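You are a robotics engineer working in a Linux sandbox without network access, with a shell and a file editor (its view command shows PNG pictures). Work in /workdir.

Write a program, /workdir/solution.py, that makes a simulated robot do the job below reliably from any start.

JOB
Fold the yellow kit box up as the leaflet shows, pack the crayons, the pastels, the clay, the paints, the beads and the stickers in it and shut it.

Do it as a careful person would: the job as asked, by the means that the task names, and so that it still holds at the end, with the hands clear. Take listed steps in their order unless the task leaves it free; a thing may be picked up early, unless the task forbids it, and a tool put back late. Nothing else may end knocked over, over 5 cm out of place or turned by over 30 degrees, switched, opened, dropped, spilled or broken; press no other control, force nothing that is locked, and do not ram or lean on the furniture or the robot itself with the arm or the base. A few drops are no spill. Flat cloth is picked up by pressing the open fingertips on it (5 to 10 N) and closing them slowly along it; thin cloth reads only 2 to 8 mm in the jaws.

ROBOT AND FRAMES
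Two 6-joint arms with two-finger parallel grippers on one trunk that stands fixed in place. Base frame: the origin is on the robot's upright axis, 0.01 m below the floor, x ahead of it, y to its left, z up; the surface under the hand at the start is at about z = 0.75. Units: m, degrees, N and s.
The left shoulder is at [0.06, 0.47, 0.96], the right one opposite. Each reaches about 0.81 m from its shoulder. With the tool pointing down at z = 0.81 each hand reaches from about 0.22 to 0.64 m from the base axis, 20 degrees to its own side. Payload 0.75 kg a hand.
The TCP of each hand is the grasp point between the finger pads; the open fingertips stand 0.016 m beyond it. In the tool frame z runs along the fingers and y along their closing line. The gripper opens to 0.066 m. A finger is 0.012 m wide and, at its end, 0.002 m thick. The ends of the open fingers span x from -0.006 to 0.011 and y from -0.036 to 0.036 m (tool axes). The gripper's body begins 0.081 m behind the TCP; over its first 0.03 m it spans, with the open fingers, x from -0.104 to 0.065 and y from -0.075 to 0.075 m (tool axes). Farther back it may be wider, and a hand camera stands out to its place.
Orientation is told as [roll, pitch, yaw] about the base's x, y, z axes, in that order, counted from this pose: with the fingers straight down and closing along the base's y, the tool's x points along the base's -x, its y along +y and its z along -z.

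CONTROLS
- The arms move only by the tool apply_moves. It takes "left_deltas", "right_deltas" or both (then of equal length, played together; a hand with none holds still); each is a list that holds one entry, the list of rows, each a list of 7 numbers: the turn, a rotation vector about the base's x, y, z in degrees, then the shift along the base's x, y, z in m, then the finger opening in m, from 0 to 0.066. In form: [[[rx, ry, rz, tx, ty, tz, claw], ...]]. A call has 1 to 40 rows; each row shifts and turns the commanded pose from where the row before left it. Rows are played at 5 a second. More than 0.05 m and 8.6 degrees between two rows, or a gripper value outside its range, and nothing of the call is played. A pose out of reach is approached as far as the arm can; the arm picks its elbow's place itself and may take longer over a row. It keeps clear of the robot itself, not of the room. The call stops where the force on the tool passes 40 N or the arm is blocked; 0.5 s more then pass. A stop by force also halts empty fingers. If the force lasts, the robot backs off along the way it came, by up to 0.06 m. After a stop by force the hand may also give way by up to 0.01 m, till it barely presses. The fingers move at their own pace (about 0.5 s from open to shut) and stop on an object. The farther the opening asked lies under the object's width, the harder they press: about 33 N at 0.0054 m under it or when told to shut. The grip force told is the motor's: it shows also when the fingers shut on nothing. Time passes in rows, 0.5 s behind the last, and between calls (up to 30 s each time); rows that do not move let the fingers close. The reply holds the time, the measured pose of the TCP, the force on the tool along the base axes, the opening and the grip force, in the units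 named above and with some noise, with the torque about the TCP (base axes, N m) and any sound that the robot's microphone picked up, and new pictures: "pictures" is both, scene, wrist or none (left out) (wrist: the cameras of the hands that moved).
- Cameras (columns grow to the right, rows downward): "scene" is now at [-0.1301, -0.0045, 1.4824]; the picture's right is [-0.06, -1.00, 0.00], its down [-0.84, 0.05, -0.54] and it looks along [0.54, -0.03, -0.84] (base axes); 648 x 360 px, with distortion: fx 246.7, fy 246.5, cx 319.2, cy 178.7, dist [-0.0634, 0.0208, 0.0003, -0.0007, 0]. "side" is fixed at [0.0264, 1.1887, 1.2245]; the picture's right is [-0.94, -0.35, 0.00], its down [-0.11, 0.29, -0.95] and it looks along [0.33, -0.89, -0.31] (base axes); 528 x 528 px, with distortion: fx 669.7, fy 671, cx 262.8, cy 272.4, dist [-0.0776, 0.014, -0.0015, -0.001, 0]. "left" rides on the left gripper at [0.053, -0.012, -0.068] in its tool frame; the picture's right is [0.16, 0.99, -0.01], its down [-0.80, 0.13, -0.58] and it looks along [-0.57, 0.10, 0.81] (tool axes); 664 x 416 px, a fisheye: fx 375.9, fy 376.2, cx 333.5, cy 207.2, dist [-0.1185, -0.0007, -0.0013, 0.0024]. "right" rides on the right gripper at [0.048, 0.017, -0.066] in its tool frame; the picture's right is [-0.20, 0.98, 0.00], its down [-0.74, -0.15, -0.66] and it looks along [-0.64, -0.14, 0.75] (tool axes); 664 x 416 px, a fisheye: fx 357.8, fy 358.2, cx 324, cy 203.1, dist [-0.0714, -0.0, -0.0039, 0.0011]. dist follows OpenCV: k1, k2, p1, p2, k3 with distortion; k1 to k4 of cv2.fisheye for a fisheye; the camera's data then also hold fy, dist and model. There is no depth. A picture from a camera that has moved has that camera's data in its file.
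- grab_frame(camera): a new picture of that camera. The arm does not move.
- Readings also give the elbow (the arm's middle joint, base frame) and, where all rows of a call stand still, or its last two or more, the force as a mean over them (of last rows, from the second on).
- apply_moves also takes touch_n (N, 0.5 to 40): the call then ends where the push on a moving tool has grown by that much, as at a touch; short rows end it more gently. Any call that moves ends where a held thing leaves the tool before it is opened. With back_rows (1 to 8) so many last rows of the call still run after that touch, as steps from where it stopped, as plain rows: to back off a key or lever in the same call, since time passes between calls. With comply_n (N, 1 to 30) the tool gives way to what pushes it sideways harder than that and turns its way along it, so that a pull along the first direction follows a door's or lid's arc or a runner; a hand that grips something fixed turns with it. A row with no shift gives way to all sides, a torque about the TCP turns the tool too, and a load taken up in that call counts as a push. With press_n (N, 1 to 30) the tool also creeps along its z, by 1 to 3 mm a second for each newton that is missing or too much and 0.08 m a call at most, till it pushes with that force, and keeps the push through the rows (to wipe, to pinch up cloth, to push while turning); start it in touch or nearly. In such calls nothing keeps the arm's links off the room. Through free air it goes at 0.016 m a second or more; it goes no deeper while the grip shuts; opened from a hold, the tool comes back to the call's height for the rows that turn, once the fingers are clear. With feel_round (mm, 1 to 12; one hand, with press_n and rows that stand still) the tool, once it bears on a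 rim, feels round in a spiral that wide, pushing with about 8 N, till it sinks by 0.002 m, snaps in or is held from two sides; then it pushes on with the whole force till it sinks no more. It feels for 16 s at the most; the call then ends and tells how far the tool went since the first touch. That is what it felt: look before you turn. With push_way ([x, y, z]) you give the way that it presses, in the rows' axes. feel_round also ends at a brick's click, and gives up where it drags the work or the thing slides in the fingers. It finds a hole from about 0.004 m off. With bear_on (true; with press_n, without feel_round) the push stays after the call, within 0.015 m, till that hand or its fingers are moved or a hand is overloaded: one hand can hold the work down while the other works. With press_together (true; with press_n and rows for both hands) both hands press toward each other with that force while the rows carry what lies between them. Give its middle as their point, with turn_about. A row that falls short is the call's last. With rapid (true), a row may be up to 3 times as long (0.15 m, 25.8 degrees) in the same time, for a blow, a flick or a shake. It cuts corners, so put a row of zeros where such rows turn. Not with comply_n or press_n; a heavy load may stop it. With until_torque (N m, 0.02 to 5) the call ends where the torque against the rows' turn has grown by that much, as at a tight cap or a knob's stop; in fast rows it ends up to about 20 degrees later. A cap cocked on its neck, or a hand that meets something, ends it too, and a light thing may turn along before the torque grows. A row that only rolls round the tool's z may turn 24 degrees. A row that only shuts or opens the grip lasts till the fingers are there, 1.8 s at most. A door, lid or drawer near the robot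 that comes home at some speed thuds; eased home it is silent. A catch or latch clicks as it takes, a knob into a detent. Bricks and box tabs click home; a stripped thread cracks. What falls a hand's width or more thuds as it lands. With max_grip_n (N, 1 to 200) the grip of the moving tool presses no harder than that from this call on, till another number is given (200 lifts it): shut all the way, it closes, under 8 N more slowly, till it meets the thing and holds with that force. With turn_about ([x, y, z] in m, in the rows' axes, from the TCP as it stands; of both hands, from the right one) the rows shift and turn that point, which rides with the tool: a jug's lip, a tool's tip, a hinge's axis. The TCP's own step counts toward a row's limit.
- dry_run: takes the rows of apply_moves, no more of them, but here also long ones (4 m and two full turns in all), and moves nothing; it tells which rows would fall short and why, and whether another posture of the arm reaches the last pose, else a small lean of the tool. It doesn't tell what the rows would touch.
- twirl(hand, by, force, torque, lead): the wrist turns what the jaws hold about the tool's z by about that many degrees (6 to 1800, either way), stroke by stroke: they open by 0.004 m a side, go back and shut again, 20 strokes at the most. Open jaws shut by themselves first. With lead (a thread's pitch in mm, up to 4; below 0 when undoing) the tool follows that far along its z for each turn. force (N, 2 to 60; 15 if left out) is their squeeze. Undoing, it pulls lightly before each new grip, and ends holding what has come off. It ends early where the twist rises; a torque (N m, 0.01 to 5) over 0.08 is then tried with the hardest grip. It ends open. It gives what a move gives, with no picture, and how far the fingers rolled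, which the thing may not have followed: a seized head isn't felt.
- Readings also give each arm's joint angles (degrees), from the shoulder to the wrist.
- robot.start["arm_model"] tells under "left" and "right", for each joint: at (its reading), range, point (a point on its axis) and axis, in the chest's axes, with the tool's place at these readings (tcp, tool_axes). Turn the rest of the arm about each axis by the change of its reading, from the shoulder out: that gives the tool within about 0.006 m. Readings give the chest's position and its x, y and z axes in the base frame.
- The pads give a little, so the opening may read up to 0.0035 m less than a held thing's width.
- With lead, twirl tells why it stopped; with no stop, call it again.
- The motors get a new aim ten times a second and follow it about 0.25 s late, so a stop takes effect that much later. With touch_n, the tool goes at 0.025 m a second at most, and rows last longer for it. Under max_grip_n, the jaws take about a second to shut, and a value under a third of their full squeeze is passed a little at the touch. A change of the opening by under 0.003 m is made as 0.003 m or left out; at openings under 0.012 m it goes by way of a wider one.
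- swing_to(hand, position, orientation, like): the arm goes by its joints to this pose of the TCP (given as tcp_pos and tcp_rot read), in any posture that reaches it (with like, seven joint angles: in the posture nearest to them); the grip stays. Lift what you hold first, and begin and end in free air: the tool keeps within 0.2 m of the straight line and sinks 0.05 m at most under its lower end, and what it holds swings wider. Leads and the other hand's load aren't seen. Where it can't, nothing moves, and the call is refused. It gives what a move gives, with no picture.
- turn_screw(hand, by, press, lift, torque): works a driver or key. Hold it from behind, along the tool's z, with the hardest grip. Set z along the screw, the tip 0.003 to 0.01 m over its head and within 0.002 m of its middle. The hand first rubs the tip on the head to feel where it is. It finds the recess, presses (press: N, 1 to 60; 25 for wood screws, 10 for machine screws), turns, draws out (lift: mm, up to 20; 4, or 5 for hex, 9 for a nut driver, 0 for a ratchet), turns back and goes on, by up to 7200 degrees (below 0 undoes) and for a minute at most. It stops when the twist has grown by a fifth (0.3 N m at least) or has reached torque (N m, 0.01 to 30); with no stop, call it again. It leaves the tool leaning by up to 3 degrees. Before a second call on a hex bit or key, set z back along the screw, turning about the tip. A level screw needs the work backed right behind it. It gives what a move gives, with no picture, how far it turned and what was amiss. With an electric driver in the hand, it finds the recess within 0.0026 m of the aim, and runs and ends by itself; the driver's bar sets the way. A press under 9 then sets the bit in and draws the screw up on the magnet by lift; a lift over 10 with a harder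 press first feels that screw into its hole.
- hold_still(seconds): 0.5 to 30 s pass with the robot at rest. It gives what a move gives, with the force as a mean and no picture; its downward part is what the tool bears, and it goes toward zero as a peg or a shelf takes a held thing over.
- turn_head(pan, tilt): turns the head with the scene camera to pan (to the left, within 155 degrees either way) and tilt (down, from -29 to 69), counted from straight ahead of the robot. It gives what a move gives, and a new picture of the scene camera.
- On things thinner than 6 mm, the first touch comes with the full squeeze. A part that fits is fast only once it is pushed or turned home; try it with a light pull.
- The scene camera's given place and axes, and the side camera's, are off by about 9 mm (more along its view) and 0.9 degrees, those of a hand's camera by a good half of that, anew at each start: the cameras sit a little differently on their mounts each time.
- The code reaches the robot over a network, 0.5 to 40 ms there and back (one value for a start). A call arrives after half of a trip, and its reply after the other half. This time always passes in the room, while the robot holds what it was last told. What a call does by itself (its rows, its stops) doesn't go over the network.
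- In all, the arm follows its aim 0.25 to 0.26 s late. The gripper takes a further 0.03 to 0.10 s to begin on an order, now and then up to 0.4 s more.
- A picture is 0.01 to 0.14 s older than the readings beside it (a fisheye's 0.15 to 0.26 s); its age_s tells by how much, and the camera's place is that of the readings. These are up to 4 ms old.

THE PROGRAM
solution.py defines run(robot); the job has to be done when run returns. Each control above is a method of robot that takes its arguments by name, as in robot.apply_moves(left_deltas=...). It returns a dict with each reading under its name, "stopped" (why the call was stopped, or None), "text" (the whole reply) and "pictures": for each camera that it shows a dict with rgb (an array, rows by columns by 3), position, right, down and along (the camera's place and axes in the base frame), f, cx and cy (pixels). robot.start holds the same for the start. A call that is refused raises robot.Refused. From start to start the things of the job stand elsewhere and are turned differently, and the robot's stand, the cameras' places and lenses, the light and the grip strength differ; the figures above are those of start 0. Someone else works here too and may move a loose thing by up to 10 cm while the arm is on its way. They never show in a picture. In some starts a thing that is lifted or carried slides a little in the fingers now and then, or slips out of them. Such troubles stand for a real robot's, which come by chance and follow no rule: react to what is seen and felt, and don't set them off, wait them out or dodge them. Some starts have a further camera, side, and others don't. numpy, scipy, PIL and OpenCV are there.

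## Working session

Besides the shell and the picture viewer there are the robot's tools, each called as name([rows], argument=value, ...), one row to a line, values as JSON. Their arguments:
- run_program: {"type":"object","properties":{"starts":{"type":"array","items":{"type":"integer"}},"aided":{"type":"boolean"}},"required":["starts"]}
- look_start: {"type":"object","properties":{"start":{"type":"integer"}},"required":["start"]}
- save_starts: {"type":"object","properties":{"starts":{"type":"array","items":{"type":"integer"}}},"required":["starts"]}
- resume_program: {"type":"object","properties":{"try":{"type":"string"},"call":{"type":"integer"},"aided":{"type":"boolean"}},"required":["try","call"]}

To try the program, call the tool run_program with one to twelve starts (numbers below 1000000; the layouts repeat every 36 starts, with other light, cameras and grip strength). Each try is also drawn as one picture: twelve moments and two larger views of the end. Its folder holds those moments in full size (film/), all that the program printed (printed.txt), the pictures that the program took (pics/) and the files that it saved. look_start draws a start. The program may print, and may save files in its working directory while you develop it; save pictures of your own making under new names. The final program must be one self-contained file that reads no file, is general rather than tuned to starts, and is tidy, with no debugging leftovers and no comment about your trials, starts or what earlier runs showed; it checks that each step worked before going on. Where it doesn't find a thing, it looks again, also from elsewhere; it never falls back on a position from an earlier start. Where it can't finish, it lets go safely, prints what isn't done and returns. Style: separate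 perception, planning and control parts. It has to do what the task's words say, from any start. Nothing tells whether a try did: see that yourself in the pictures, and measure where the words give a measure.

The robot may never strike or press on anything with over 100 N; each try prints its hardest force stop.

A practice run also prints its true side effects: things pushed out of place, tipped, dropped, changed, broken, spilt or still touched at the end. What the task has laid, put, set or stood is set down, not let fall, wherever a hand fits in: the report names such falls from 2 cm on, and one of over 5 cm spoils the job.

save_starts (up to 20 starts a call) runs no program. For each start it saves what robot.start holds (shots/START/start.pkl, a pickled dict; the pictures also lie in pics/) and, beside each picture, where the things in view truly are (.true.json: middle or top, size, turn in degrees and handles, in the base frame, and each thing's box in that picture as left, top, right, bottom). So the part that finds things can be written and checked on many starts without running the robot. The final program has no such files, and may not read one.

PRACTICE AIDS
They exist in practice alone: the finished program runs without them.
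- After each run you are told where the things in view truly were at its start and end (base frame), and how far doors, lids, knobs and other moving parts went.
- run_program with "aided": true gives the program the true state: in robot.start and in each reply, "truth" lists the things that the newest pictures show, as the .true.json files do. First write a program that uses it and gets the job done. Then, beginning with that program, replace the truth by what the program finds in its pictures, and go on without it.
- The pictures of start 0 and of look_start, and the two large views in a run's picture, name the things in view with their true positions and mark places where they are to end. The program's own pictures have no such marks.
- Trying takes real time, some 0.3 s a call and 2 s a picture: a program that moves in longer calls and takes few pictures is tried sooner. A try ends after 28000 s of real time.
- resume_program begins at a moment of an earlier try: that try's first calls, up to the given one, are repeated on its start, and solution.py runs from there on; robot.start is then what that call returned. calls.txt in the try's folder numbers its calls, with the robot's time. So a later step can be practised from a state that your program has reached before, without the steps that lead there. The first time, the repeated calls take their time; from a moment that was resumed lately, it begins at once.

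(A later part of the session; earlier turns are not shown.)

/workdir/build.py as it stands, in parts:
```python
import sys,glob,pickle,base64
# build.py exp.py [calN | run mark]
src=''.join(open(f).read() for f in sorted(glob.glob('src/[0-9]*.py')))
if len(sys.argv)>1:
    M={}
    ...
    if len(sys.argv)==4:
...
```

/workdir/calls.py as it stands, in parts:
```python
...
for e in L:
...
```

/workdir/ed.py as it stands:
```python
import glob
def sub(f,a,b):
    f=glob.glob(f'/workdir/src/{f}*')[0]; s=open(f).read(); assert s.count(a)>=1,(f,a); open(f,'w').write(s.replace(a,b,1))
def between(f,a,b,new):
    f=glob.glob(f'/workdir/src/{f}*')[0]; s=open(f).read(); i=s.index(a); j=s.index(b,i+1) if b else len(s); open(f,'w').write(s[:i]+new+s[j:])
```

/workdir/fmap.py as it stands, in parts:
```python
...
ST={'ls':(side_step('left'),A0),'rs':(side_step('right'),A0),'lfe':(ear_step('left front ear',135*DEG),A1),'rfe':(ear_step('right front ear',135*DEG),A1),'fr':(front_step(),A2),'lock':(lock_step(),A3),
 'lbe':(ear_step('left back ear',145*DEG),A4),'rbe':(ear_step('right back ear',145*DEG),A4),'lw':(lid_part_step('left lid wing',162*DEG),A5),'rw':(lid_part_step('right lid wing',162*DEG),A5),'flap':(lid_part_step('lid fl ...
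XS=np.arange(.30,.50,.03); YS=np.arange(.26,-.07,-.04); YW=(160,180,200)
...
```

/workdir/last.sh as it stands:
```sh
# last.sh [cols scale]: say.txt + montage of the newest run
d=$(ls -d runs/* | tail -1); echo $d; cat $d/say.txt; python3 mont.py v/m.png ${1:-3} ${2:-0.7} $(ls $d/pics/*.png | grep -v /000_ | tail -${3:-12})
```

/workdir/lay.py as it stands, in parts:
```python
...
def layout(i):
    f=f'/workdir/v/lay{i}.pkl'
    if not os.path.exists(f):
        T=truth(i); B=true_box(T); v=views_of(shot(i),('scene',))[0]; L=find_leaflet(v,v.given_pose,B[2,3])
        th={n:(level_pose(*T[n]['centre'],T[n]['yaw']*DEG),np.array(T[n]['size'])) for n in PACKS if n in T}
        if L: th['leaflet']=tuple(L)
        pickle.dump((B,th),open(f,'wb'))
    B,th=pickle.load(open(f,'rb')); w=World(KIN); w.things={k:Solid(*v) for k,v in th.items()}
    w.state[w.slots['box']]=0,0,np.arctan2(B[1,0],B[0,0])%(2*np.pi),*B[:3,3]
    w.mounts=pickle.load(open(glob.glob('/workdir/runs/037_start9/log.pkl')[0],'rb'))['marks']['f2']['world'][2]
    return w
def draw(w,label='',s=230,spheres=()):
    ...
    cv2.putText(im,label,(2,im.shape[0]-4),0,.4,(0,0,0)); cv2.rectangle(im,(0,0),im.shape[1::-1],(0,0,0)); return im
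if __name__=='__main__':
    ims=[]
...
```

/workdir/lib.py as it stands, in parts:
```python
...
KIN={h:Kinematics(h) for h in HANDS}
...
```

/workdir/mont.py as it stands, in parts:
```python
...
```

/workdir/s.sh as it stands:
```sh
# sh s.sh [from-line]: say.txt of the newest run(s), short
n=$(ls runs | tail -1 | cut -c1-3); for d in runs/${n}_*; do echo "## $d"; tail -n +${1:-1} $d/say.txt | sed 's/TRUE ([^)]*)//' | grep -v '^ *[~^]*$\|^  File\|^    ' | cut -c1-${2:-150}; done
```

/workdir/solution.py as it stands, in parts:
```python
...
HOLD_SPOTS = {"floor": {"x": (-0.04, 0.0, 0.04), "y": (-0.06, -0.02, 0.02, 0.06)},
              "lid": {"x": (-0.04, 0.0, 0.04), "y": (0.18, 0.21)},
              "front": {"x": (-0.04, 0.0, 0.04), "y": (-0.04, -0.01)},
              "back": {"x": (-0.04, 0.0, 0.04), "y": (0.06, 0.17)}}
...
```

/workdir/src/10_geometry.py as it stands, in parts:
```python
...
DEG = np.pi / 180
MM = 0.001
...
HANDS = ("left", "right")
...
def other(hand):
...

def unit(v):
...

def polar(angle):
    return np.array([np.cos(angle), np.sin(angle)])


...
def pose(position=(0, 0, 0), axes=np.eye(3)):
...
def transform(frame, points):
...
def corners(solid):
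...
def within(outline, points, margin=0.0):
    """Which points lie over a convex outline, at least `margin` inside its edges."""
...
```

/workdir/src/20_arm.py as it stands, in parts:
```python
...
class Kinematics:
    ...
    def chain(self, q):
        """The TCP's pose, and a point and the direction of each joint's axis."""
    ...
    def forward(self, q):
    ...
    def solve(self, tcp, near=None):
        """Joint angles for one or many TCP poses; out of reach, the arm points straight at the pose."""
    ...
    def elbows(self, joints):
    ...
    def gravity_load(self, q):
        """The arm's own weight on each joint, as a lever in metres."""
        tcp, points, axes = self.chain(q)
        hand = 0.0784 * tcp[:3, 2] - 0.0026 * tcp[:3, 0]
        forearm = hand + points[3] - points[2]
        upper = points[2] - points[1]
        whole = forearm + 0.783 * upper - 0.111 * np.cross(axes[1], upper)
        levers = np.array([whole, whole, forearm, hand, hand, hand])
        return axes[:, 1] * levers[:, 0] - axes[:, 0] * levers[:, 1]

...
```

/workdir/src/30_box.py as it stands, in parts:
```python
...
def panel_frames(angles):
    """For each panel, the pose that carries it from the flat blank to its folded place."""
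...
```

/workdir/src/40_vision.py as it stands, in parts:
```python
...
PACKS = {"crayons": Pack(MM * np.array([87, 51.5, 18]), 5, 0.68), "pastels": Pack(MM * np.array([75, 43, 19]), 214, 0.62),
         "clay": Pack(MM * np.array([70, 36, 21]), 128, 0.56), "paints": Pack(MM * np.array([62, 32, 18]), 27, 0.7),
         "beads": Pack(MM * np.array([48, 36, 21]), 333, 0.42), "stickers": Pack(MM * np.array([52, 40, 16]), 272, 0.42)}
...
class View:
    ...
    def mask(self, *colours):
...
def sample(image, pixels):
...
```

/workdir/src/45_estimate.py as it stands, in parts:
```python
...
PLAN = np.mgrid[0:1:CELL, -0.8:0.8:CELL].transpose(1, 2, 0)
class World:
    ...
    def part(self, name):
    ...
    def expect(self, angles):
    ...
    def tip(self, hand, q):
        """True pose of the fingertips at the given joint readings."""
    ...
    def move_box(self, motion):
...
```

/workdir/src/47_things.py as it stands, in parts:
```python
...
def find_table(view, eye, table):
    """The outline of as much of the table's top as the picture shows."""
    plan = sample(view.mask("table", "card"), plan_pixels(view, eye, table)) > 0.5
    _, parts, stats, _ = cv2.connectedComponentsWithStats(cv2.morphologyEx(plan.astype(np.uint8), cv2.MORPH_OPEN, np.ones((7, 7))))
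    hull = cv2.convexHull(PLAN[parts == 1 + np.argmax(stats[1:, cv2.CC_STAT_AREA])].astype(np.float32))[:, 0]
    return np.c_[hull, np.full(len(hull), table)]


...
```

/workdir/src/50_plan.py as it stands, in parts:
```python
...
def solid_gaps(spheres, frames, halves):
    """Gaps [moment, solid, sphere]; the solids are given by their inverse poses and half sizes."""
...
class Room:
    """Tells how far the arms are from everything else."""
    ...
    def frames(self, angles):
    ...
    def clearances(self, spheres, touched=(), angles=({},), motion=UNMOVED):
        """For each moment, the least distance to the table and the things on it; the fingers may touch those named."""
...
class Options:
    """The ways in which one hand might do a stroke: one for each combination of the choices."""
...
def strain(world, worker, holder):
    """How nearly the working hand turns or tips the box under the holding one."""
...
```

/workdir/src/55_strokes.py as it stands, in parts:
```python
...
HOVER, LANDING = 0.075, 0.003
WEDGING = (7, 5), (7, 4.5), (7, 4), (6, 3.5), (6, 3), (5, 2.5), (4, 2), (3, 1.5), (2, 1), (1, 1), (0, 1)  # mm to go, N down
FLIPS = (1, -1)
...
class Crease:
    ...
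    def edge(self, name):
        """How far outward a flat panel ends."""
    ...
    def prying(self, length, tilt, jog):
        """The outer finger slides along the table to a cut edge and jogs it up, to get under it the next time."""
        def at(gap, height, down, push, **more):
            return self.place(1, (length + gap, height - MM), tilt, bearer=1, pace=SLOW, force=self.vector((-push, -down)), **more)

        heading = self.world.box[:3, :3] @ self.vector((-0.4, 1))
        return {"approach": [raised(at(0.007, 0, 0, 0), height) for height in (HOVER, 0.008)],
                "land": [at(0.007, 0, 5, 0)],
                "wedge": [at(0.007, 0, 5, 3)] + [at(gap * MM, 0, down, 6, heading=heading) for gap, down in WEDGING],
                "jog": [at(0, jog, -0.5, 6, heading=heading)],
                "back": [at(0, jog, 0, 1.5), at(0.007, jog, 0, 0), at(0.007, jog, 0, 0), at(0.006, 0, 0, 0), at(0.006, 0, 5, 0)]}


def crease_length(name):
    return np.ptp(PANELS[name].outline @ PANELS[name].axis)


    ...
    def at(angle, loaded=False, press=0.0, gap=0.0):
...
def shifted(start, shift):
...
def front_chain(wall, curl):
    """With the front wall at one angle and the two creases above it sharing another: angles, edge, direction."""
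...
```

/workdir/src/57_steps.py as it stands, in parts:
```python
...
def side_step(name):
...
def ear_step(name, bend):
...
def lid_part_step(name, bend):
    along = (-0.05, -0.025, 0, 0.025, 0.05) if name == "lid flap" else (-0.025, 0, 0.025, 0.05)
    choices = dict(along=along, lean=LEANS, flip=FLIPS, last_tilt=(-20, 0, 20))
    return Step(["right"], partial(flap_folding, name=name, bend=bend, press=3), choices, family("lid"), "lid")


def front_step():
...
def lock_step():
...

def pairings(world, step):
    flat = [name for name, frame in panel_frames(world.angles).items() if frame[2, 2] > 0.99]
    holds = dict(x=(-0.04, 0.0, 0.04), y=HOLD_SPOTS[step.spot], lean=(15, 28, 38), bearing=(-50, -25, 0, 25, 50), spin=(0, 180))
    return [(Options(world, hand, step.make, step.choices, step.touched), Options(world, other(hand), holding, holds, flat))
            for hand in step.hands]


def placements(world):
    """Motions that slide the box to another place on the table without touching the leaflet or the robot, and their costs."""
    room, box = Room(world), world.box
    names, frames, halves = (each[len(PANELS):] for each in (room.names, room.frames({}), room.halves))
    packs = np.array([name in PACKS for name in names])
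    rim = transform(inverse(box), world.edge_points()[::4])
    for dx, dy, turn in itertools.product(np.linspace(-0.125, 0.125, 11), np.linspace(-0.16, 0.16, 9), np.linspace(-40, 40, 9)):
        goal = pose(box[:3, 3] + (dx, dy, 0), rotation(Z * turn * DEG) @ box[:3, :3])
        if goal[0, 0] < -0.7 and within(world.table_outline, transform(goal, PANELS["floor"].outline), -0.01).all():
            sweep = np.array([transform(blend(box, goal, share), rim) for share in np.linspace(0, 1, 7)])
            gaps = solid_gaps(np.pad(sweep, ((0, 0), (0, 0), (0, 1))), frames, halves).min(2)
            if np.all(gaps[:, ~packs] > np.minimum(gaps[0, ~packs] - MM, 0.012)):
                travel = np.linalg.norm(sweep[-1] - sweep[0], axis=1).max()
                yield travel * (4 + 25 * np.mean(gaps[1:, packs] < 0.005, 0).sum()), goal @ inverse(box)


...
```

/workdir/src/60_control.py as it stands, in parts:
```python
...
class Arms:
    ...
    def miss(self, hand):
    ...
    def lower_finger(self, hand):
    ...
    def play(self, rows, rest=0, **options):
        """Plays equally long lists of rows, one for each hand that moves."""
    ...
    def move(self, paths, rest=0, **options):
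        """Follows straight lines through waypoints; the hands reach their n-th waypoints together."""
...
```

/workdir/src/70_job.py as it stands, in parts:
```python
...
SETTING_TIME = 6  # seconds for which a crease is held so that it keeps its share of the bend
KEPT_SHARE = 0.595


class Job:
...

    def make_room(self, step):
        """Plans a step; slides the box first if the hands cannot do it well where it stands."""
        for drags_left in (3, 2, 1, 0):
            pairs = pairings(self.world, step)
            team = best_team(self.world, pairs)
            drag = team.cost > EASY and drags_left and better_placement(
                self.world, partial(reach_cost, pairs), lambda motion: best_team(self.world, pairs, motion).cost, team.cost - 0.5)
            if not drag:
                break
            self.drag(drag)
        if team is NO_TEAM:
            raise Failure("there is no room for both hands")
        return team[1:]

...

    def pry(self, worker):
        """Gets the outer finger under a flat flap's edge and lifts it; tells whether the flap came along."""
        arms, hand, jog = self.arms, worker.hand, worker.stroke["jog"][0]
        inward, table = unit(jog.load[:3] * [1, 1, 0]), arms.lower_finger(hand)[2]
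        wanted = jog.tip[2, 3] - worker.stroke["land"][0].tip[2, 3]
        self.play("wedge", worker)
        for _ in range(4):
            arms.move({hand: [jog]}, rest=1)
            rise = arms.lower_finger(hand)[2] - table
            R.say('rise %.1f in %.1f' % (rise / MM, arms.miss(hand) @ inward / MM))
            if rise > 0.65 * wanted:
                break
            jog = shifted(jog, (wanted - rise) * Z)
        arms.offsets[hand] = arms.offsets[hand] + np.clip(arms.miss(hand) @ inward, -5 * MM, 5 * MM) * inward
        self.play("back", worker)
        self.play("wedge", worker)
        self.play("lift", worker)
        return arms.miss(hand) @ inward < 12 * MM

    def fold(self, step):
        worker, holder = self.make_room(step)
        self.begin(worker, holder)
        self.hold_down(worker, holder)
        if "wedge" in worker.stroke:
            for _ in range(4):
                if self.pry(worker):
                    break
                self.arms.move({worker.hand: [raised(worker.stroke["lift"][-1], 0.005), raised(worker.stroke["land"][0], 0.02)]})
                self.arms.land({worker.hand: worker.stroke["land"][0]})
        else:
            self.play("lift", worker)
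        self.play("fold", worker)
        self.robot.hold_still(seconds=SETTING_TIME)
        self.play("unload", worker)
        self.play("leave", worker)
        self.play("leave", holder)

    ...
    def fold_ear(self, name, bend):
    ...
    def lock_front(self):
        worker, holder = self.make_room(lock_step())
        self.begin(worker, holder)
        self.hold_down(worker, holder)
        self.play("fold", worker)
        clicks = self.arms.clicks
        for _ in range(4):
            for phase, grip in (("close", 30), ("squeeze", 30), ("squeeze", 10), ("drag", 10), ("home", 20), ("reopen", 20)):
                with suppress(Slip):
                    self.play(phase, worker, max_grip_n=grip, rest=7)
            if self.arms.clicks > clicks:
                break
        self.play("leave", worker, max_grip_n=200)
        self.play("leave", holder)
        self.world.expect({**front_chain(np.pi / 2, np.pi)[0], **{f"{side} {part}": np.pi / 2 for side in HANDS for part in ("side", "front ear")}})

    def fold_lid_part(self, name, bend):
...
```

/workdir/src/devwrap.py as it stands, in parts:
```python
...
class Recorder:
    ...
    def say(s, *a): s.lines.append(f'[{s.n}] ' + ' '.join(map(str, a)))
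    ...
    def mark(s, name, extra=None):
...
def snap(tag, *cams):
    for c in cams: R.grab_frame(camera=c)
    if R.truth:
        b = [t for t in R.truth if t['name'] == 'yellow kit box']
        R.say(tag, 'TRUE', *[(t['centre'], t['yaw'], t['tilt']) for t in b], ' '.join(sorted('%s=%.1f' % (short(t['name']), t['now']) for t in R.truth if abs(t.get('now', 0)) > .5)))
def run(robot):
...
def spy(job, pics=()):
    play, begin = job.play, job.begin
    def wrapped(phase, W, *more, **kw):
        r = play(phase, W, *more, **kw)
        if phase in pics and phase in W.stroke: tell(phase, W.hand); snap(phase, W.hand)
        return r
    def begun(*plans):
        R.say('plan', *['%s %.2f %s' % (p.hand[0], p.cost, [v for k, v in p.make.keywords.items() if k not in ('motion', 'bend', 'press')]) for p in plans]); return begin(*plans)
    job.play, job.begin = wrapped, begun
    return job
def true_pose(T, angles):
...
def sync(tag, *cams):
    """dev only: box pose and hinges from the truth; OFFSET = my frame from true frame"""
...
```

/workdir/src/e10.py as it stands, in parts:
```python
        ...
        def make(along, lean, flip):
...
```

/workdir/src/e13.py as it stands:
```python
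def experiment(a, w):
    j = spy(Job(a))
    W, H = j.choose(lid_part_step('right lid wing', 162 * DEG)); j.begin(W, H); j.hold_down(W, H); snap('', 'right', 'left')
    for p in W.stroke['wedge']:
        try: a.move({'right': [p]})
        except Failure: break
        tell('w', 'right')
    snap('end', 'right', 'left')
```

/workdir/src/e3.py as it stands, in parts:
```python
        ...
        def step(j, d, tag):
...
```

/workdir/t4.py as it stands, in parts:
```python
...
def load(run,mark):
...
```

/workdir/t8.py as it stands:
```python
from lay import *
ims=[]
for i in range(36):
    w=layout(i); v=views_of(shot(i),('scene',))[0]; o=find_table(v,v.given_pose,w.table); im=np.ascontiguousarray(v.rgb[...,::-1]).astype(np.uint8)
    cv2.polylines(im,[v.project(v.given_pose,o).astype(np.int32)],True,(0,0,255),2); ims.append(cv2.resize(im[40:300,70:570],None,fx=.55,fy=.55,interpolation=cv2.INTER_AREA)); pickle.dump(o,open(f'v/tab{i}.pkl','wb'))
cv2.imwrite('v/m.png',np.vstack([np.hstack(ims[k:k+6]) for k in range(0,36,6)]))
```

View /workdir/v/m.png

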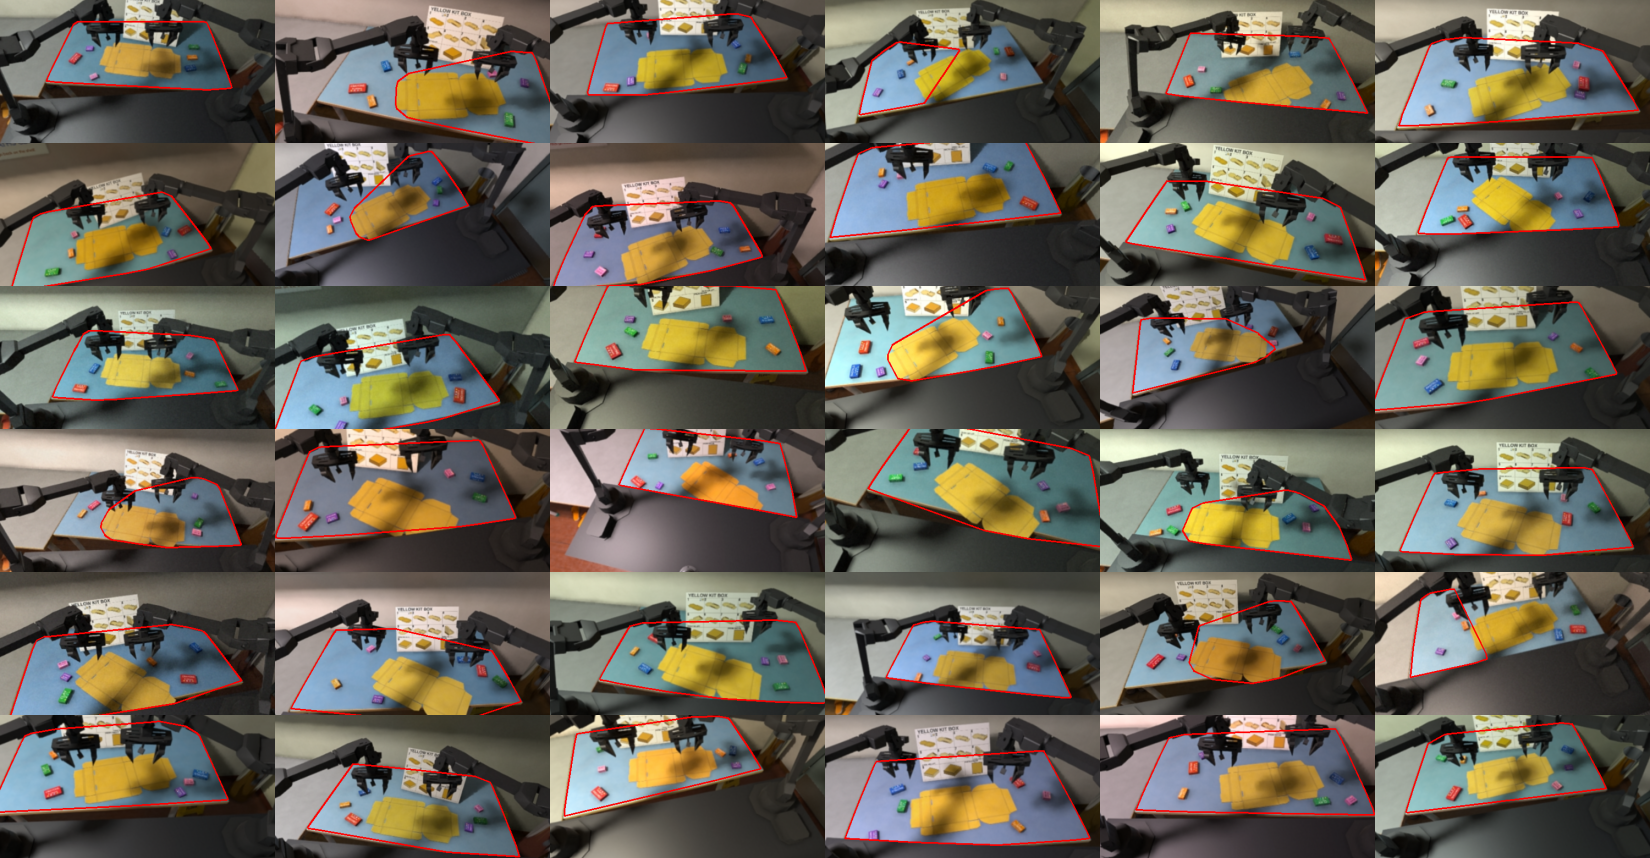

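```bash
cd /workdir && python3 - <<'E'
from ed import *
sub('47','sample(view.mask("table", "card"), plan_pixels','sample(view.mask("table"), plan_pixels')
sub('47','''    hull = cv2.convexHull(PLAN[parts == 1 + np.argmax(stats[1:, cv2.CC_STAT_AREA])].astype(np.float32))[:, 0]
''','''    large = (parts > 0) & (stats[parts, cv2.CC_STAT_AREA] > 0.25 * stats[1:, cv2.CC_STAT_AREA].max())
    hull = cv2.convexHull(PLAN[large].astype(np.float32))[:, 0]
''')
E
cat >> t8.py <<'E'
for i in range(36):
    o=pickle.load(open(f'v/tab{i}.pkl','rb')); xs=np.arange(0,.6,.005); print(i,*['%.0f'%(100*xs[np.argmax(within(o,np.c_[xs,0*xs+y,0*xs]))]) for y in (.3,-.3)],end=' | ')
E
python3 t8.py; sed -i 's|    return w$|    if os.path.exists(f"/workdir/v/tab{i}.pkl"): w.table_outline=pickle.load(open(f"/workdir/v/tab{i}.pkl","rb"))\n    if i==30: w.things["leaflet"]=layout(35).things["leaflet"]\n    return w|' lay.py
```

```text
0 32 24 | 1 30 26 | 2 24 29 | 3 26 24 | 4 22 22 | 5 25 30 | 6 24 24 | 7 29 26 | 8 30 22 | 9 26 26 | 10 24 28 | 11 22 22 | 12 22 22 | 13 20 22 | 14 25 32 | 15 30 24 | 16 28 31 | 17 26 23 | 18 30 22 | 19 28 24 | 20 24 24 | 21 32 27 | 22 22 22 | 23 22 24 | 24 21 24 | 25 27 34 | 26 28 24 | 27 21 22 | 28 32 30 | 29 20 21 | 30 28 30 | 31 28 22 | 32 26 30 | 33 22 24 | 34 29 26 | 35 28 26 | 
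```

```bash
cd /workdir && python3 - <<'E'
from ed import *
between('57','def pairings','def placements','''def pairings(world, steps):
    """The options of the working and of the holding hand for each of some steps of one kind."""
    flat = [name for name, frame in panel_frames(world.angles).items() if frame[2, 2] > 0.99]
    holds = dict(x=(-0.04, 0.0, 0.04), y=HOLD_SPOTS[steps[0].spot], lean=(15, 28, 38), bearing=(-50, -25, 0, 25, 50), spin=(0, 180))
    holders = {hand: Options(world, other(hand), holding, holds, flat) for hand in steps[0].hands}
    return [(Options(world, hand, step.make, step.choices, step.touched), holders[hand]) for step in steps for hand in step.hands]


''')
sub('70','def make_room(self, step):','def make_room(self, *steps):')
sub('70','pairings(self.world, step)','pairings(self.world, steps)')
E
cat > study.py <<'E'
from lay import *
class Fake(Job):
    def __init__(s,w): s.world=w; s.out=[]
    def drag(s,p):
        w=s.world; w.move_box(p.make.keywords['motion']); b=w.part('box'); s.out.append('[%.0f,%.0f,%.0f]'%(b[3]*100,b[4]*100,b[2]/DEG%360))
        for n in PACKS:
            t=w.things.get(n)
            if t is None: continue
            d=unit((t.pose[:3,3]-transform(w.box,(0,.08,0)))*[1,1,0]); k=0
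            while Room(w).clearances(np.c_[corners(t),np.zeros(8)][None].repeat(1,0)+[0,0,0,0],())[0]<-9: pass
            R=Room(w)
            while solid_gaps(np.c_[corners(t),np.zeros(8)][None],R.frames({})[:15],R.halves[:15]).min()<1e-3: t=t._replace(pose=pose(d*.004)@t.pose); k+=4
            if k: s.out.append('push%d'%k); w.things[n]=t
    def group(s,steps,after):
        steps=dict(steps)
        while steps:
            W,H=s.make_room(*steps.values()); n=W.make.keywords.get('name') or list(steps)[0]; del steps[n]
            s.out.append(''.join(x[0] for x in n.split())+'%.1f'%(W.cost+H.cost+strain(s.world,W,H))); s.world.expect(after(n))
def study(i):
    w=layout(i); j=Fake(w); t=time.time(); LR=lambda p:[f'{h} {p}' for h in HANDS]
    try:
        j.group({n:side_step(n) for n in LR('side')},lambda n:{n:85*DEG,n.replace('side','front ear'):-14*DEG,n.replace('side','back ear'):-14*DEG})
        j.group({n:ear_step(n,135*DEG) for n in LR('front ear')},lambda n:{n:78*DEG})
        j.group({'f r':front_step()},lambda n:front_chain(42*DEG,76*DEG)[0])
        j.group({'l k':lock_step()},lambda n:front_chain(90*DEG,180*DEG)[0])
        j.group({n:ear_step(n,145*DEG) for n in LR('back ear')},lambda n:{n:85*DEG})
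        j.group({n:lid_part_step(n,162*DEG) for n in LR('lid wing')+['lid flap']},lambda n:{n:95*DEG})
        pickle.dump((w.state,{k:tuple(v) for k,v in w.things.items()}),open(f'v/end{i}.pkl','wb'))
    except Failure as e: j.out.append('FAIL')
    print(i,*j.out,'%.0fs'%(time.time()-t),flush=True)
if __name__=='__main__':
    for i in sys.argv[1:]: study(int(i))
E
python3 - <<'E'
from lib import *
K=KIN['left']; q=DEG*np.array([[10,20,80,30,50,-70],[-30,-10,100,-120,20,150.]]); print(K.solve(np.array([K.forward(a) for a in q]))/DEG, K.solve(K.forward(q[0]))/DEG, K.elbows(q)[1], K.chain(q[1])[1][2])
E
python3 -m cProfile -s tottime study.py 9 | head -24 | cut -c1-150
```

```text
[[  10.   20.   80.   30.   50.  -70.]
 [ -30.  -10.  100. -120.   20.  150.]] [ 10.  20.  80.  30.  50. -70.] [0.0657 0.4667 1.2658] [0.0657 0.4667 1.2658]
9 rs0.7 ls1.5 lfe0.3 rfe0.2 fr0.4 lk0.4 rbe1.0 [40,2,187] push4 lbe2.7 [37,18,187] lf0.5 llw2.1 [40,18,187] rlw1.0 58s
         52241555 function calls (52218170 primitive calls) in 58.776 seconds

   Ordered by: internal time

   ncalls  tottime  percall  cumtime  percall filename:lineno(function)
    79889    4.377    0.000    4.377    0.000 {built-in method scipy.spatial._distance_pybind.cdist_euclidean}
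   846597    3.625    0.000    3.625    0.000 {Rodrigues}
   756626    3.610    0.000    3.610    0.000 {method 'reduce' of 'numpy.ufunc' objects}
    28446    3.335    0.000    6.263    0.000 50_plan.py:30(solid_gaps)
   257732    2.997    0.000    9.934    0.000 numeric.py:1556(cross)
  1649382    2.756    0.000    4.239    0.000 numeric.py:1420(normalize_axis_tuple)
    79889    1.849    0.000    6.846    0.000 50_plan.py:26(sphere_gap)
   212331    1.750    0.000    2.536    0.000 _index_tricks_impl.py:344(__getitem__)
   800198    1.686    0.000    6.569    0.000 numeric.py:1482(moveaxis)
   169146    1.589    0.000   15.534    0.000 55_strokes.py:74(place)
   793229    1.160    0.000    1.573    0.000 _twodim_base_impl.py:176(eye)
     4221    1.065    0.000    1.165    0.000 20_arm.py:42(solve)
   316784    1.000    0.000    3.956    0.000 _linalg.py:2623(norm)
   181620    0.999    0.000   13.500    0.000 55_strokes.py:31(waypoint)
   762527    0.869    0.000    2.380    0.000 10_geometry.py:57(pose)
   207682    0.824    0.000    3.668    0.000 45_estimate.py:35(box)
   460968    0.796    0.000    0.974    0.000 10_geometry.py:41(polar)
    90180    0.782    0.000   10.103    0.000 55_strokes.py:80(push)
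```

```bash
cd /workdir && sed -i 's/np\.cross(/cross(/g' src/[0-9]*.py && python3 - <<'E'
from ed import *
sub('10','def polar','''def cross(a, b, forward=np.array([1, 2, 0]), back=np.array([2, 0, 1])):
    return a.take(forward, -1) * b.take(back, -1) - a.take(back, -1) * b.take(forward, -1)


def polar''')
E
(python3 study.py $(seq 0 2 35) > /tmp/s1 2>&1 &); (python3 study.py $(seq 1 2 35) > /tmp/s2 2>&1 &)
cat > src/e13.py <<'E'
def experiment(a, w):
    j = spy(Job(a), ('lift', 'fold', 'drag'))
    for tag, f in (('b1', lambda: j.fold_ear('left back ear', 145 * DEG)), ('w3', lambda: j.fold_lid_part('lid flap', 172 * DEG)), ('w1', lambda: j.fold_lid_part('left lid wing', 162 * DEG)), ('w2', lambda: j.fold_lid_part('right lid wing', 162 * DEG))):
        f(); sync(tag, 'left', 'right'); R.mark(tag)
    snap('end', 'scene')
E
python3 - <<'E'
from ed import *
sub('devwrap','    job.play, job.begin = wrapped, begun\n','''    def dragged(p, drag=job.drag):
        drag(p); b = job.world.part('box'); sync('dragged', 'left', 'right'); d = job.world.part('box') - b; R.say('drag error', d[3:5] / MM, '%.1f' % (d[2] / DEG))
    job.play, job.begin, job.drag = wrapped, begun, dragged
''')
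sub('devwrap',"if abs(t.get('now', 0)) > .5)","if abs(t.get('now', 0)) > .5 and not 88.5 < t['now'] < 89.8)")
E
python3 build.py e13.py 038_start9 b2 && python3 mock.py 9
```

```text
resume 038_start9 call 162
ok time 303 calls 156 pics 31
```

resume_program(try="038_start9", call=162, aided=true)

```text
start 9: the program ran to its end; ended at 497 s after 104 calls; force stops 0; side effects: none; picture: runs/040_start9/film.png
truly, at the start (base frame, m): yellow kit box middle [0.421, 0.06, 0.745], turned -173.0 degrees; crayons middle [0.346, -0.393, 0.752], turned -129.0 degrees; yellow kit box inside top [0.421, 0.058, 0.746], turned -173.0 degrees; pastels middle [0.629, -0.228, 0.753], turned -126.0 degrees; clay middle [0.633, -0.349, 0.754], turned -35.0 degrees; paints middle [0.657, 0.436, 0.753], turned -178.0 degrees; beads middle [0.622, 0.316, 0.754], turned -177.0 degrees; stickers middle [0.562, 0.41, 0.751], turned 159.0 degrees; yellow kit box right front ear middle [0.286, 0.161, 0.745], turned to -0.0 degrees (shut 90.0, open 0.0); yellow kit box front wall middle [0.407, 0.176, 0.745], turned to -0.0 degrees (shut 90.0, open 0.0); yellow kit box wall top middle [0.403, 0.204, 0.745], turned to -0.0 degrees (shut 90.0, open 0.0); yellow kit box right side middle [0.3, 0.045, 0.745], turned to 0.0 degrees (shut 90.0, open 0.0); yellow kit box inner wall middle [0.4, 0.232, 0.745], turned to 0.0 degrees (shut 90.0, open 0.0); yellow kit box left front ear middle [0.527, 0.191, 0.745], turned to -0.0 degrees (shut 90.0, open 0.0); yellow kit box right back ear middle [0.315, -0.071, 0.745], turned to 0.0 degrees (shut 90.0, open 0.0); yellow kit box left side middle [0.542, 0.075, 0.745], turned to 0.0 degrees (shut 90.0, open 0.0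)
truly, at the end (base frame, m): yellow kit box middle [0.373, 0.132, 0.745], turned -171.0 degrees; crayons middle [0.339, -0.492, 0.752], turned -128.0 degrees; yellow kit box inside top [0.373, 0.13, 0.747], turned -171.0 degrees; pastels middle [0.629, -0.228, 0.753], turned -126.0 degrees; clay middle [0.633, -0.349, 0.754], turned -35.0 degrees; paints middle [0.657, 0.436, 0.753], turned -178.0 degrees; beads middle [0.622, 0.316, 0.754], turned -177.0 degrees; stickers middle [0.562, 0.41, 0.751], turned 159.0 degrees; yellow kit box back wall middle [0.392, 0.017, 0.745], turned to -0.0 degrees (shut 90.0, open 0.0); yellow kit box right lid wing middle [0.301, -0.115, 0.747], turned to 7.2 degrees (shut 90.0, open 0.0); yellow kit box lid middle [0.41, -0.093, 0.745], turned to 0.0 degrees (shut 90.0, open 0.0); yellow kit box lid flap middle [0.423, -0.174, 0.765], turned to 101.9 degrees (shut 90.0, open 0.0); yellow kit box left back ear middle [0.456, 0.054, 0.771], turned to 85.0 degrees (shut 90.0, open 0.0); yellow kit box right back ear middle [0.319, 0.033, 0.771], turned to 89.4 degrees (shut 90.0, open 0.0); yellow kit box left lid wing middle [0.499, -0.082, 0.764], turned to 98.2 degrees (shut 90.0, open 0.0); yellow kit box left side middle [0.469, 0.148, 0.77], turned to 88.7 degrees (shut 90.0, open 0.0)
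truly, parts that move: yellow kit box right front ear turns from 90 (shut) to 0 (open) degrees: -0 at the start, -0 to 89.6 on the way, 89.6 at the end; yellow kit box front wall turns from 90 (shut) to 0 (open) degrees: -0 at the start, -0 to 89.5 on the way, 89.5 at the end; yellow kit box wall top turns from 90 (shut) to 0 (open) degrees: -0 at the start, -0 to 79.2 on the way, 79.2 at the end; yellow kit box right side turns from 90 (shut) to 0 (open) degrees: 0 at the start, 0 to 88.7 on the way, 88.7 at the end; yellow kit box inner wall turns from 90 (shut) to 0 (open) degrees: 0 at the start, 0 to 99.8 on the way, 99.8 at the end; yellow kit box left front ear turns from 90 (shut) to 0 (open) degrees: -0 at the start, -0 to 89.6 on the way, 89.6 at the end; yellow kit box right back ear turns from 90 (shut) to 0 (open) degrees: 0 at the start, 0 to 89.5 on the way, 89.4 at the end; yellow kit box left side turns from 90 (shut) to 0 (open) degrees: 0 at the start, 0 to 88.7 on the way, 88.7 at the end
```

```bash
cd /workdir && sh s.sh; sort -n /tmp/s1 /tmp/s2
```

```text
## runs/040_start9
[162] plan l 0.04 ['right side', 0, 0, -1]
[169] drag l at [131.2   8.9  31.9] miss [-20.5  -5.3  -0.6] push [3.5 0.9 0.6] F [-6  9  0] w 2
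[170] drag  iw=99.8 lbe=-15.3 wt=79.2
[174] dragged  iw=99.8 lbe=-15.3 wt=79.2
[174] drag error [-2.1 -3.8] -0.5
[174] plan r 0.66 ['left back ear', 30, 50, -1] l 1.15 [0.0, -0.01, 28, 50, 180]
[180] fold r at [-62.7  38.1  22.2] miss [-1.3  0.6 -1.4] push [0.  0.1 0.9] F [8 8 3] w 40
[181] fold  iw=99.8 lbe=144.7 wt=79.2
[187] b1  iw=99.8 lbe=85.1 wt=79.2
[187] == mark b1 t 358.8
[187] plan r 0.05 ['lid flap', -0.05, 0, -1, 20] l 1.30 [0.04, 0.17, 28, -25, 180]
[197] rise 2.1 in 1.9
[198] rise 2.7 in 2.0
[201] lift r at [-48.7 318.9  27.6] miss [ 1.3  1.  -0.2] push [ 0.8 -6.3  3.9] F [ 0 10 -7] w 66
[202] lift  lbe=85.1 lf=26.2
[203] fold r at [-49.5 251.1  21.3] miss [ 0.5 -0.  -0.3] push [ 0.1 -0.8 -5.9] F [ 2  3 11] w 66
[204] fold  lbe=85.1 lf=172.0
[210] w3  lbe=85.0 lf=102.0
[210] == mark w3 t 400.0
[210] plan r 0.20 ['left lid wing', 0, 20, 1, 20] l 1.47 [0.04, 0.17, 28, -25, 180]
[221] rise 4.2 in 4.3
[224] lift r at [-93.4 231.5  32.7] miss [1.4 3.5 2. ] push [ 2.7 -3.  -2. ] F [-17  -1  -8] w 66
[225] lift  lbe=85.0 lf=102.0 llw=30.6
[226] fold r at [-22.7 229.6  27.4] miss [ 2.6  1.6 -1.9] push [ 1.6 -0.1 -2.8] F [-4 -1  5] w 66
[227] fold  lbe=85.0 lf=102.0 llw=165.8
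[233] w1  lbe=85.0 lf=102.0 llw=98.2
[233] == mark w1 t 436.3
[233] plan l 0.05 ['right side', 0, 0, -1]
[239] drag l at [  97.2 -101.2   32.9] miss [-0.3  1.9  0.4] push [ 0.4 -1.   0.4] F [-6 10  1] w 2
[240] drag  iw=99.8 lf=101.9 wt=79.2
[244] dragged  iw=99.8 lf=101.9 wt=79.2
[244] drag error [ 0.4 -1.4] -0.1
[244] plan r 0.25 ['right lid wing', 0.025, 10, -1, 20] l 0.39 [0.0, 0.17, 28, -25, 180]
[253] rise 8.4 in 20.7
[256] lift r at [ 98.8 253.4  21. ] miss [ 4.6  0.4 -6.2] push [-2.2  4.7 13.9] F [ 12   2 -11] w 66
[257] lift  lbe=85.0 lf=101.9 llw=98.2 rlw=18.1
[258] fold r at [ 24.2 261.1  21.2] miss [-0.3  8.1 -4.5] push [-0.6 -0.6 -1.4] F [2 2 3] w 66
[259] fold  lbe=85.0 lf=101.9 llw=98.2 rlw=7.2
[265] w2  lbe=85.0 lf=101.9 llw=98.2 rlw=7.2
[265] == mark w2 t 496.9
[266] end  lbe=85.0 lf=101.9 llw=98.2 rlw=7.2
0 rs1.0 [43,0,158] ls1.1 rfe0.3 [43,12,158] push24 lfe0.8 fr0.6 lk0.5 lbe2.0 [45,8,168] rbe1.4 lf1.1 llw1.3 [48,20,178] rlw1.1 55s
1 rs0.8 ls1.6 rfe0.3 lfe0.5 fr0.4 lk0.2 rbe1.3 [39,4,181] lbe1.8 lf1.6 llw2.0 [39,16,191] rlw1.0 35s
2 rs1.2 ls1.5 lfe0.2 rfe0.4 fr0.7 lk0.5 rbe0.9 [38,7,174] lbe1.5 llw1.1 lf1.5 [41,19,184] rlw1.2 24s
3 rs0.8 ls1.2 lfe0.5 rfe0.4 fr0.4 lk0.4 rbe1.7 [39,-4,192] lbe1.5 [36,12,172] lf0.6 llw0.9 [39,20,192] rlw0.9 44s
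4 ls0.8 [35,-5,209] rs1.5 lfe0.3 [42,-1,189] rfe0.3 fr0.4 lk0.2 rbe1.4 [37,-5,189] lbe1.4 [40,11,169] lf0.8 llw1.0 [42,19,179] rlw1.3 59s
5 rs0.7 ls1.3 lfe0.3 rfe0.2 fr0.4 lk0.4 rbe1.0 [39,7,169] lbe1.3 lf1.2 llw1.3 [44,19,179] rlw1.4 21s
6 rs0.8 [38,8,184] ls1.2 lfe0.2 rfe1.2 fr0.7 lk0.4 rbe0.9 lbe2.8 lf1.0 llw1.7 rlw2.8 20s
7 ls0.9 [41,1,191] rs0.9 lfe0.4 rfe0.3 fr0.4 lk0.2 rbe1.2 [41,1,181] lbe1.8 [39,13,181] lf0.7 llw1.4 [44,17,181] rlw1.4 53s
8 rs0.9 ls1.2 lfe0.3 rfe0.4 fr0.4 lk0.2 rbe1.3 lbe3.4 [40,18,190] lf0.6 rlw1.1 [38,18,170] llw0.9 40s
9 rs0.7 ls1.5 lfe0.3 rfe0.2 fr0.4 lk0.4 rbe1.0 [40,2,187] push4 lbe2.7 [37,18,187] lf0.5 llw2.1 [40,18,187] rlw1.0 39s
10 rs1.2 [36,12,176] ls1.0 lfe0.2 rfe1.6 fr0.5 lk0.4 lbe2.1 [41,16,176] rbe1.4 lf0.5 llw1.1 [46,20,176] rlw1.1 41s
11 rs0.9 ls1.2 rfe0.3 [36,5,158] lfe0.4 fr0.4 lk0.2 lbe1.7 [46,9,158] rbe2.2 llw0.9 lf1.0 [51,21,158] rlw1.3 37s
12 rs1.0 ls2.4 rfe0.2 lfe0.7 fr0.7 lk0.4 rbe1.3 lbe1.8 llw2.2 lf2.2 [42,16,181] rlw1.4 25s
13 rs0.9 ls2.3 rfe0.3 lfe0.6 fr0.7 lk0.2 lbe1.4 rbe1.5 [38,9,177] lf0.7 llw1.1 [43,13,187] rlw1.5 36s
15 rs0.7 ls1.1 lfe0.3 rfe0.9 fr0.5 lk0.3 rbe0.9 [39,7,171] lbe1.4 lf1.0 llw1.1 [42,15,181] rlw1.5 24s
```

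```bash
cd /workdir && python3 calls.py 040_start9 247 256 right; sh last.sh 3 0.7 6 > /dev/null
```

```text
247 r t 469.5 f+ [ 79.9 253.5  20.4] f- [144.8 253.2   7.9] miss [ 1.1  0.4 -1.5] w 66.1 g 0
248 r t 470.4 f+ [ 78.6 252.3  22.1] f- [143.4 252.7   9.3] miss [-0.2 -0.5  0.1] w 66.1 g 0
249 r t 471.3 f+ [ 80.2 255.   14.1] f- [144.8 255.4   1.8] miss [ 1.3  2.2 -2.7] w 65.7 g 0
250 r t 472.2 f+ [ 79.9 255.2  14.2] f- [144.8 255.5   1.7] miss [1.1 2.3 0. ] w 66.1 g 0
251 r t 473.2 f+ [ 79.9 255.1  14.2] f- [144.8 255.4   1.7] miss [1.2 2.2 0. ] w 66.1 g 0
252 r t 476.1 f+ [ 52.  262.1  23.4] f- [116.4 259.2   8.8] miss [-20.    7.6   8.2] w 66.1 g 0
253 r t 477.0 f+ [ 51.3 261.6  24.5] f- [115.7 258.8  10.1] miss [-20.7   7.2   5.8] w 66.1 g 0
254 r t 478.7 f+ [ 71.2 253.   14.8] f- [135.6 253.    1.9] miss [-1.9  0.   0.4] w 65.7 g 0
255 r t 481.7 f+ [ 68.8 253.2  16.2] f- [133.6 253.1   3.3] miss [2.  0.1 1.8] w 66.1 g 0
256 r t 483.2 f+ [ 66.3 253.2  27.1] f- [131.3 253.5  14.8] miss [ 4.6  0.4 -6.2] w 66.1 g 1
```

View /workdir/v/m.png

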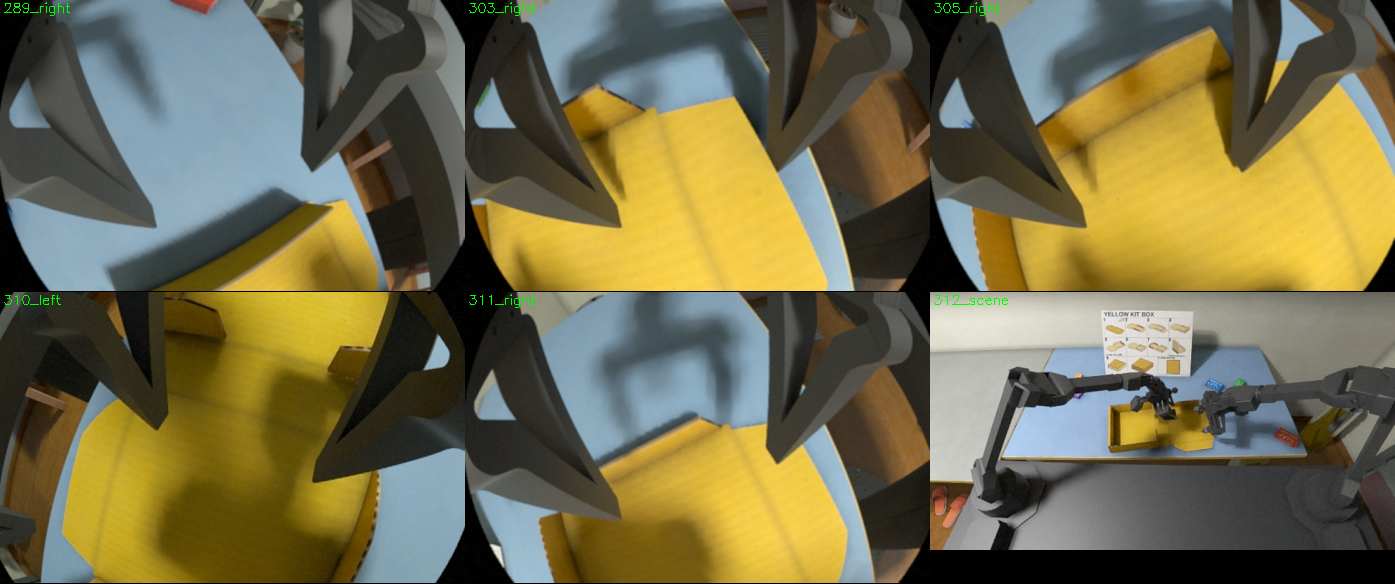

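```bash
cd /workdir
python3 - <<'E'
from ed import *
between('55','WEDGING =','FLIPS =','')
between('55','                "wedge": [at(0.007','def crease_length','''                "wedge": [at(0.007, 0.001, 0, 0), at(0.0035, 0.001, 0, 0), at(0.0035, 0, 0, 0), at(0.0035, 0, 4, 0), at(0.002, 0, 4, 3)]
                + [at(0, 0, down, 6, heading=heading) for down in np.linspace(4, 1, 9)],
                "jog": [at(0, jog, -0.5, 6, heading=heading)],
                "back": [at(0, jog, 0, 1.5), at(0.007, jog, 0, 0), at(0.007, jog, 0, 0), at(0.007, 0.001, 0, 0)]}


''')
between('70','    def pry(','    def fold(','''    def pry(self, worker):
        """Gets the outer finger under a flat flap's edge and lifts it; tells whether the flap came along."""
        arms, hand, jog = self.arms, worker.hand, worker.stroke["jog"][0]
        inward, table = unit(jog.load[:3] * [1, 1, 0]), arms.lower_finger(hand)[2]
        wanted = jog.tip[2, 3] - worker.stroke["land"][0].tip[2, 3]
        self.play("wedge", worker)
        R.say('wedge %.1f in %.1f' % ((arms.lower_finger(hand)[2] - table) / MM, arms.miss(hand) @ inward / MM))
        if arms.miss(hand) @ inward > OVERSHOOT:
            return False
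        for _ in range(4):
            arms.move({hand: [jog]}, rest=1)
            rise = arms.lower_finger(hand)[2] - table
            R.say('rise %.1f in %.1f' % (rise / MM, arms.miss(hand) @ inward / MM))
            if rise > 0.65 * wanted:
                break
            jog = shifted(jog, (wanted - rise) * Z)
        if arms.miss(hand) @ inward < OVERSHOOT:
            arms.offsets[hand] = arms.offsets[hand] + np.clip(arms.miss(hand) @ inward, -5 * MM, 5 * MM) * inward
        for phase in ("back", "wedge", "lift"):
            self.play(phase, worker)
        return arms.miss(hand) @ inward < OVERSHOOT

''')
sub('70','KEPT_SHARE = 0.595\n','KEPT_SHARE = 0.595\nOVERSHOOT = 11 * MM  # a pushing finger that gets this far beyond its aim has lost the card\n')
E
cat > src/e13.py <<'E'
def experiment(a, w):
    j = spy(Job(a), ('lift', 'fold', 'wedge'))
    for tag, f in (('w2', lambda: j.fold_lid_part('right lid wing', 162 * DEG)),):
        f(); sync(tag, 'left', 'right'); R.mark(tag)
    snap('end', 'scene')
E
python3 build.py e13.py 040_start9 w1 && python3 mock.py 9
```

```text
resume 040_start9 call 233
ok time 71 calls 35 pics 10
```

resume_program(try="040_start9", call=233, aided=true)

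```text
start 9: the program ran to its end; ended at 498 s after 34 calls; force stops 0; side effects: none; picture: runs/041_start9/film.png
truly, at the start (base frame, m): yellow kit box middle [0.421, 0.06, 0.745], turned -173.0 degrees; crayons middle [0.346, -0.393, 0.752], turned -129.0 degrees; yellow kit box inside top [0.421, 0.058, 0.746], turned -173.0 degrees; pastels middle [0.629, -0.228, 0.753], turned -126.0 degrees; clay middle [0.633, -0.349, 0.754], turned -35.0 degrees; paints middle [0.657, 0.436, 0.753], turned -178.0 degrees; beads middle [0.622, 0.316, 0.754], turned -177.0 degrees; stickers middle [0.562, 0.41, 0.751], turned 159.0 degrees; yellow kit box right front ear middle [0.286, 0.161, 0.745], turned to -0.0 degrees (shut 90.0, open 0.0); yellow kit box front wall middle [0.407, 0.176, 0.745], turned to -0.0 degrees (shut 90.0, open 0.0); yellow kit box wall top middle [0.403, 0.204, 0.745], turned to -0.0 degrees (shut 90.0, open 0.0); yellow kit box right side middle [0.3, 0.045, 0.745], turned to 0.0 degrees (shut 90.0, open 0.0); yellow kit box inner wall middle [0.4, 0.232, 0.745], turned to 0.0 degrees (shut 90.0, open 0.0); yellow kit box left front ear middle [0.527, 0.191, 0.745], turned to -0.0 degrees (shut 90.0, open 0.0); yellow kit box right back ear middle [0.315, -0.071, 0.745], turned to 0.0 degrees (shut 90.0, open 0.0); yellow kit box left side middle [0.542, 0.075, 0.745], turned to 0.0 degrees (shut 90.0, open 0.0)
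truly, at the end (base frame, m): yellow kit box middle [0.373, 0.132, 0.745], turned -170.0 degrees; crayons middle [0.339, -0.492, 0.752], turned -128.0 degrees; yellow kit box inside top [0.373, 0.13, 0.747], turned -170.0 degrees; pastels middle [0.629, -0.228, 0.753], turned -126.0 degrees; clay middle [0.633, -0.349, 0.754], turned -35.0 degrees; paints middle [0.657, 0.436, 0.753], turned -178.0 degrees; beads middle [0.622, 0.316, 0.754], turned -177.0 degrees; stickers middle [0.562, 0.41, 0.751], turned 159.0 degrees; yellow kit box right lid wing middle [0.326, -0.112, 0.764], turned to 94.8 degrees (shut 90.0, open 0.0); yellow kit box back wall middle [0.394, 0.017, 0.745], turned to -0.0 degrees (shut 90.0, open 0.0); yellow kit box lid middle [0.415, -0.092, 0.745], turned to 0.0 degrees (shut 90.0, open 0.0); yellow kit box right back ear middle [0.321, 0.032, 0.771], turned to 89.4 degrees (shut 90.0, open 0.0); yellow kit box lid flap middle [0.43, -0.173, 0.765], turned to 101.9 degrees (shut 90.0, open 0.0); yellow kit box left back ear middle [0.458, 0.055, 0.771], turned to 85.0 degrees (shut 90.0, open 0.0); yellow kit box left lid wing middle [0.503, -0.079, 0.764], turned to 98.1 degrees (shut 90.0, open 0.0); yellow kit box right side middle [0.278, 0.114, 0.77], turned to 88.7 degrees (shut 90.0, open 0.0)
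truly, parts that move: yellow kit box right front ear turns from 90 (shut) to 0 (open) degrees: -0 at the start, -0 to 89.6 on the way, 89.6 at the end; yellow kit box front wall turns from 90 (shut) to 0 (open) degrees: -0 at the start, -0 to 89.5 on the way, 89.5 at the end; yellow kit box wall top turns from 90 (shut) to 0 (open) degrees: -0 at the start, -0 to 79.2 on the way, 79.2 at the end; yellow kit box right side turns from 90 (shut) to 0 (open) degrees: 0 at the start, 0 to 88.7 on the way, 88.7 at the end; yellow kit box inner wall turns from 90 (shut) to 0 (open) degrees: 0 at the start, 0 to 99.8 on the way, 99.8 at the end; yellow kit box left front ear turns from 90 (shut) to 0 (open) degrees: -0 at the start, -0 to -0 on the way, -0 at the end; yellow kit box right back ear turns from 90 (shut) to 0 (open) degrees: 0 at the start, 0 to 89.5 on the way, 89.4 at the end; yellow kit box left side turns from 90 (shut) to 0 (open) degrees: 0 at the start, 0 to 88.7 on the way, 88.7 at the end
```

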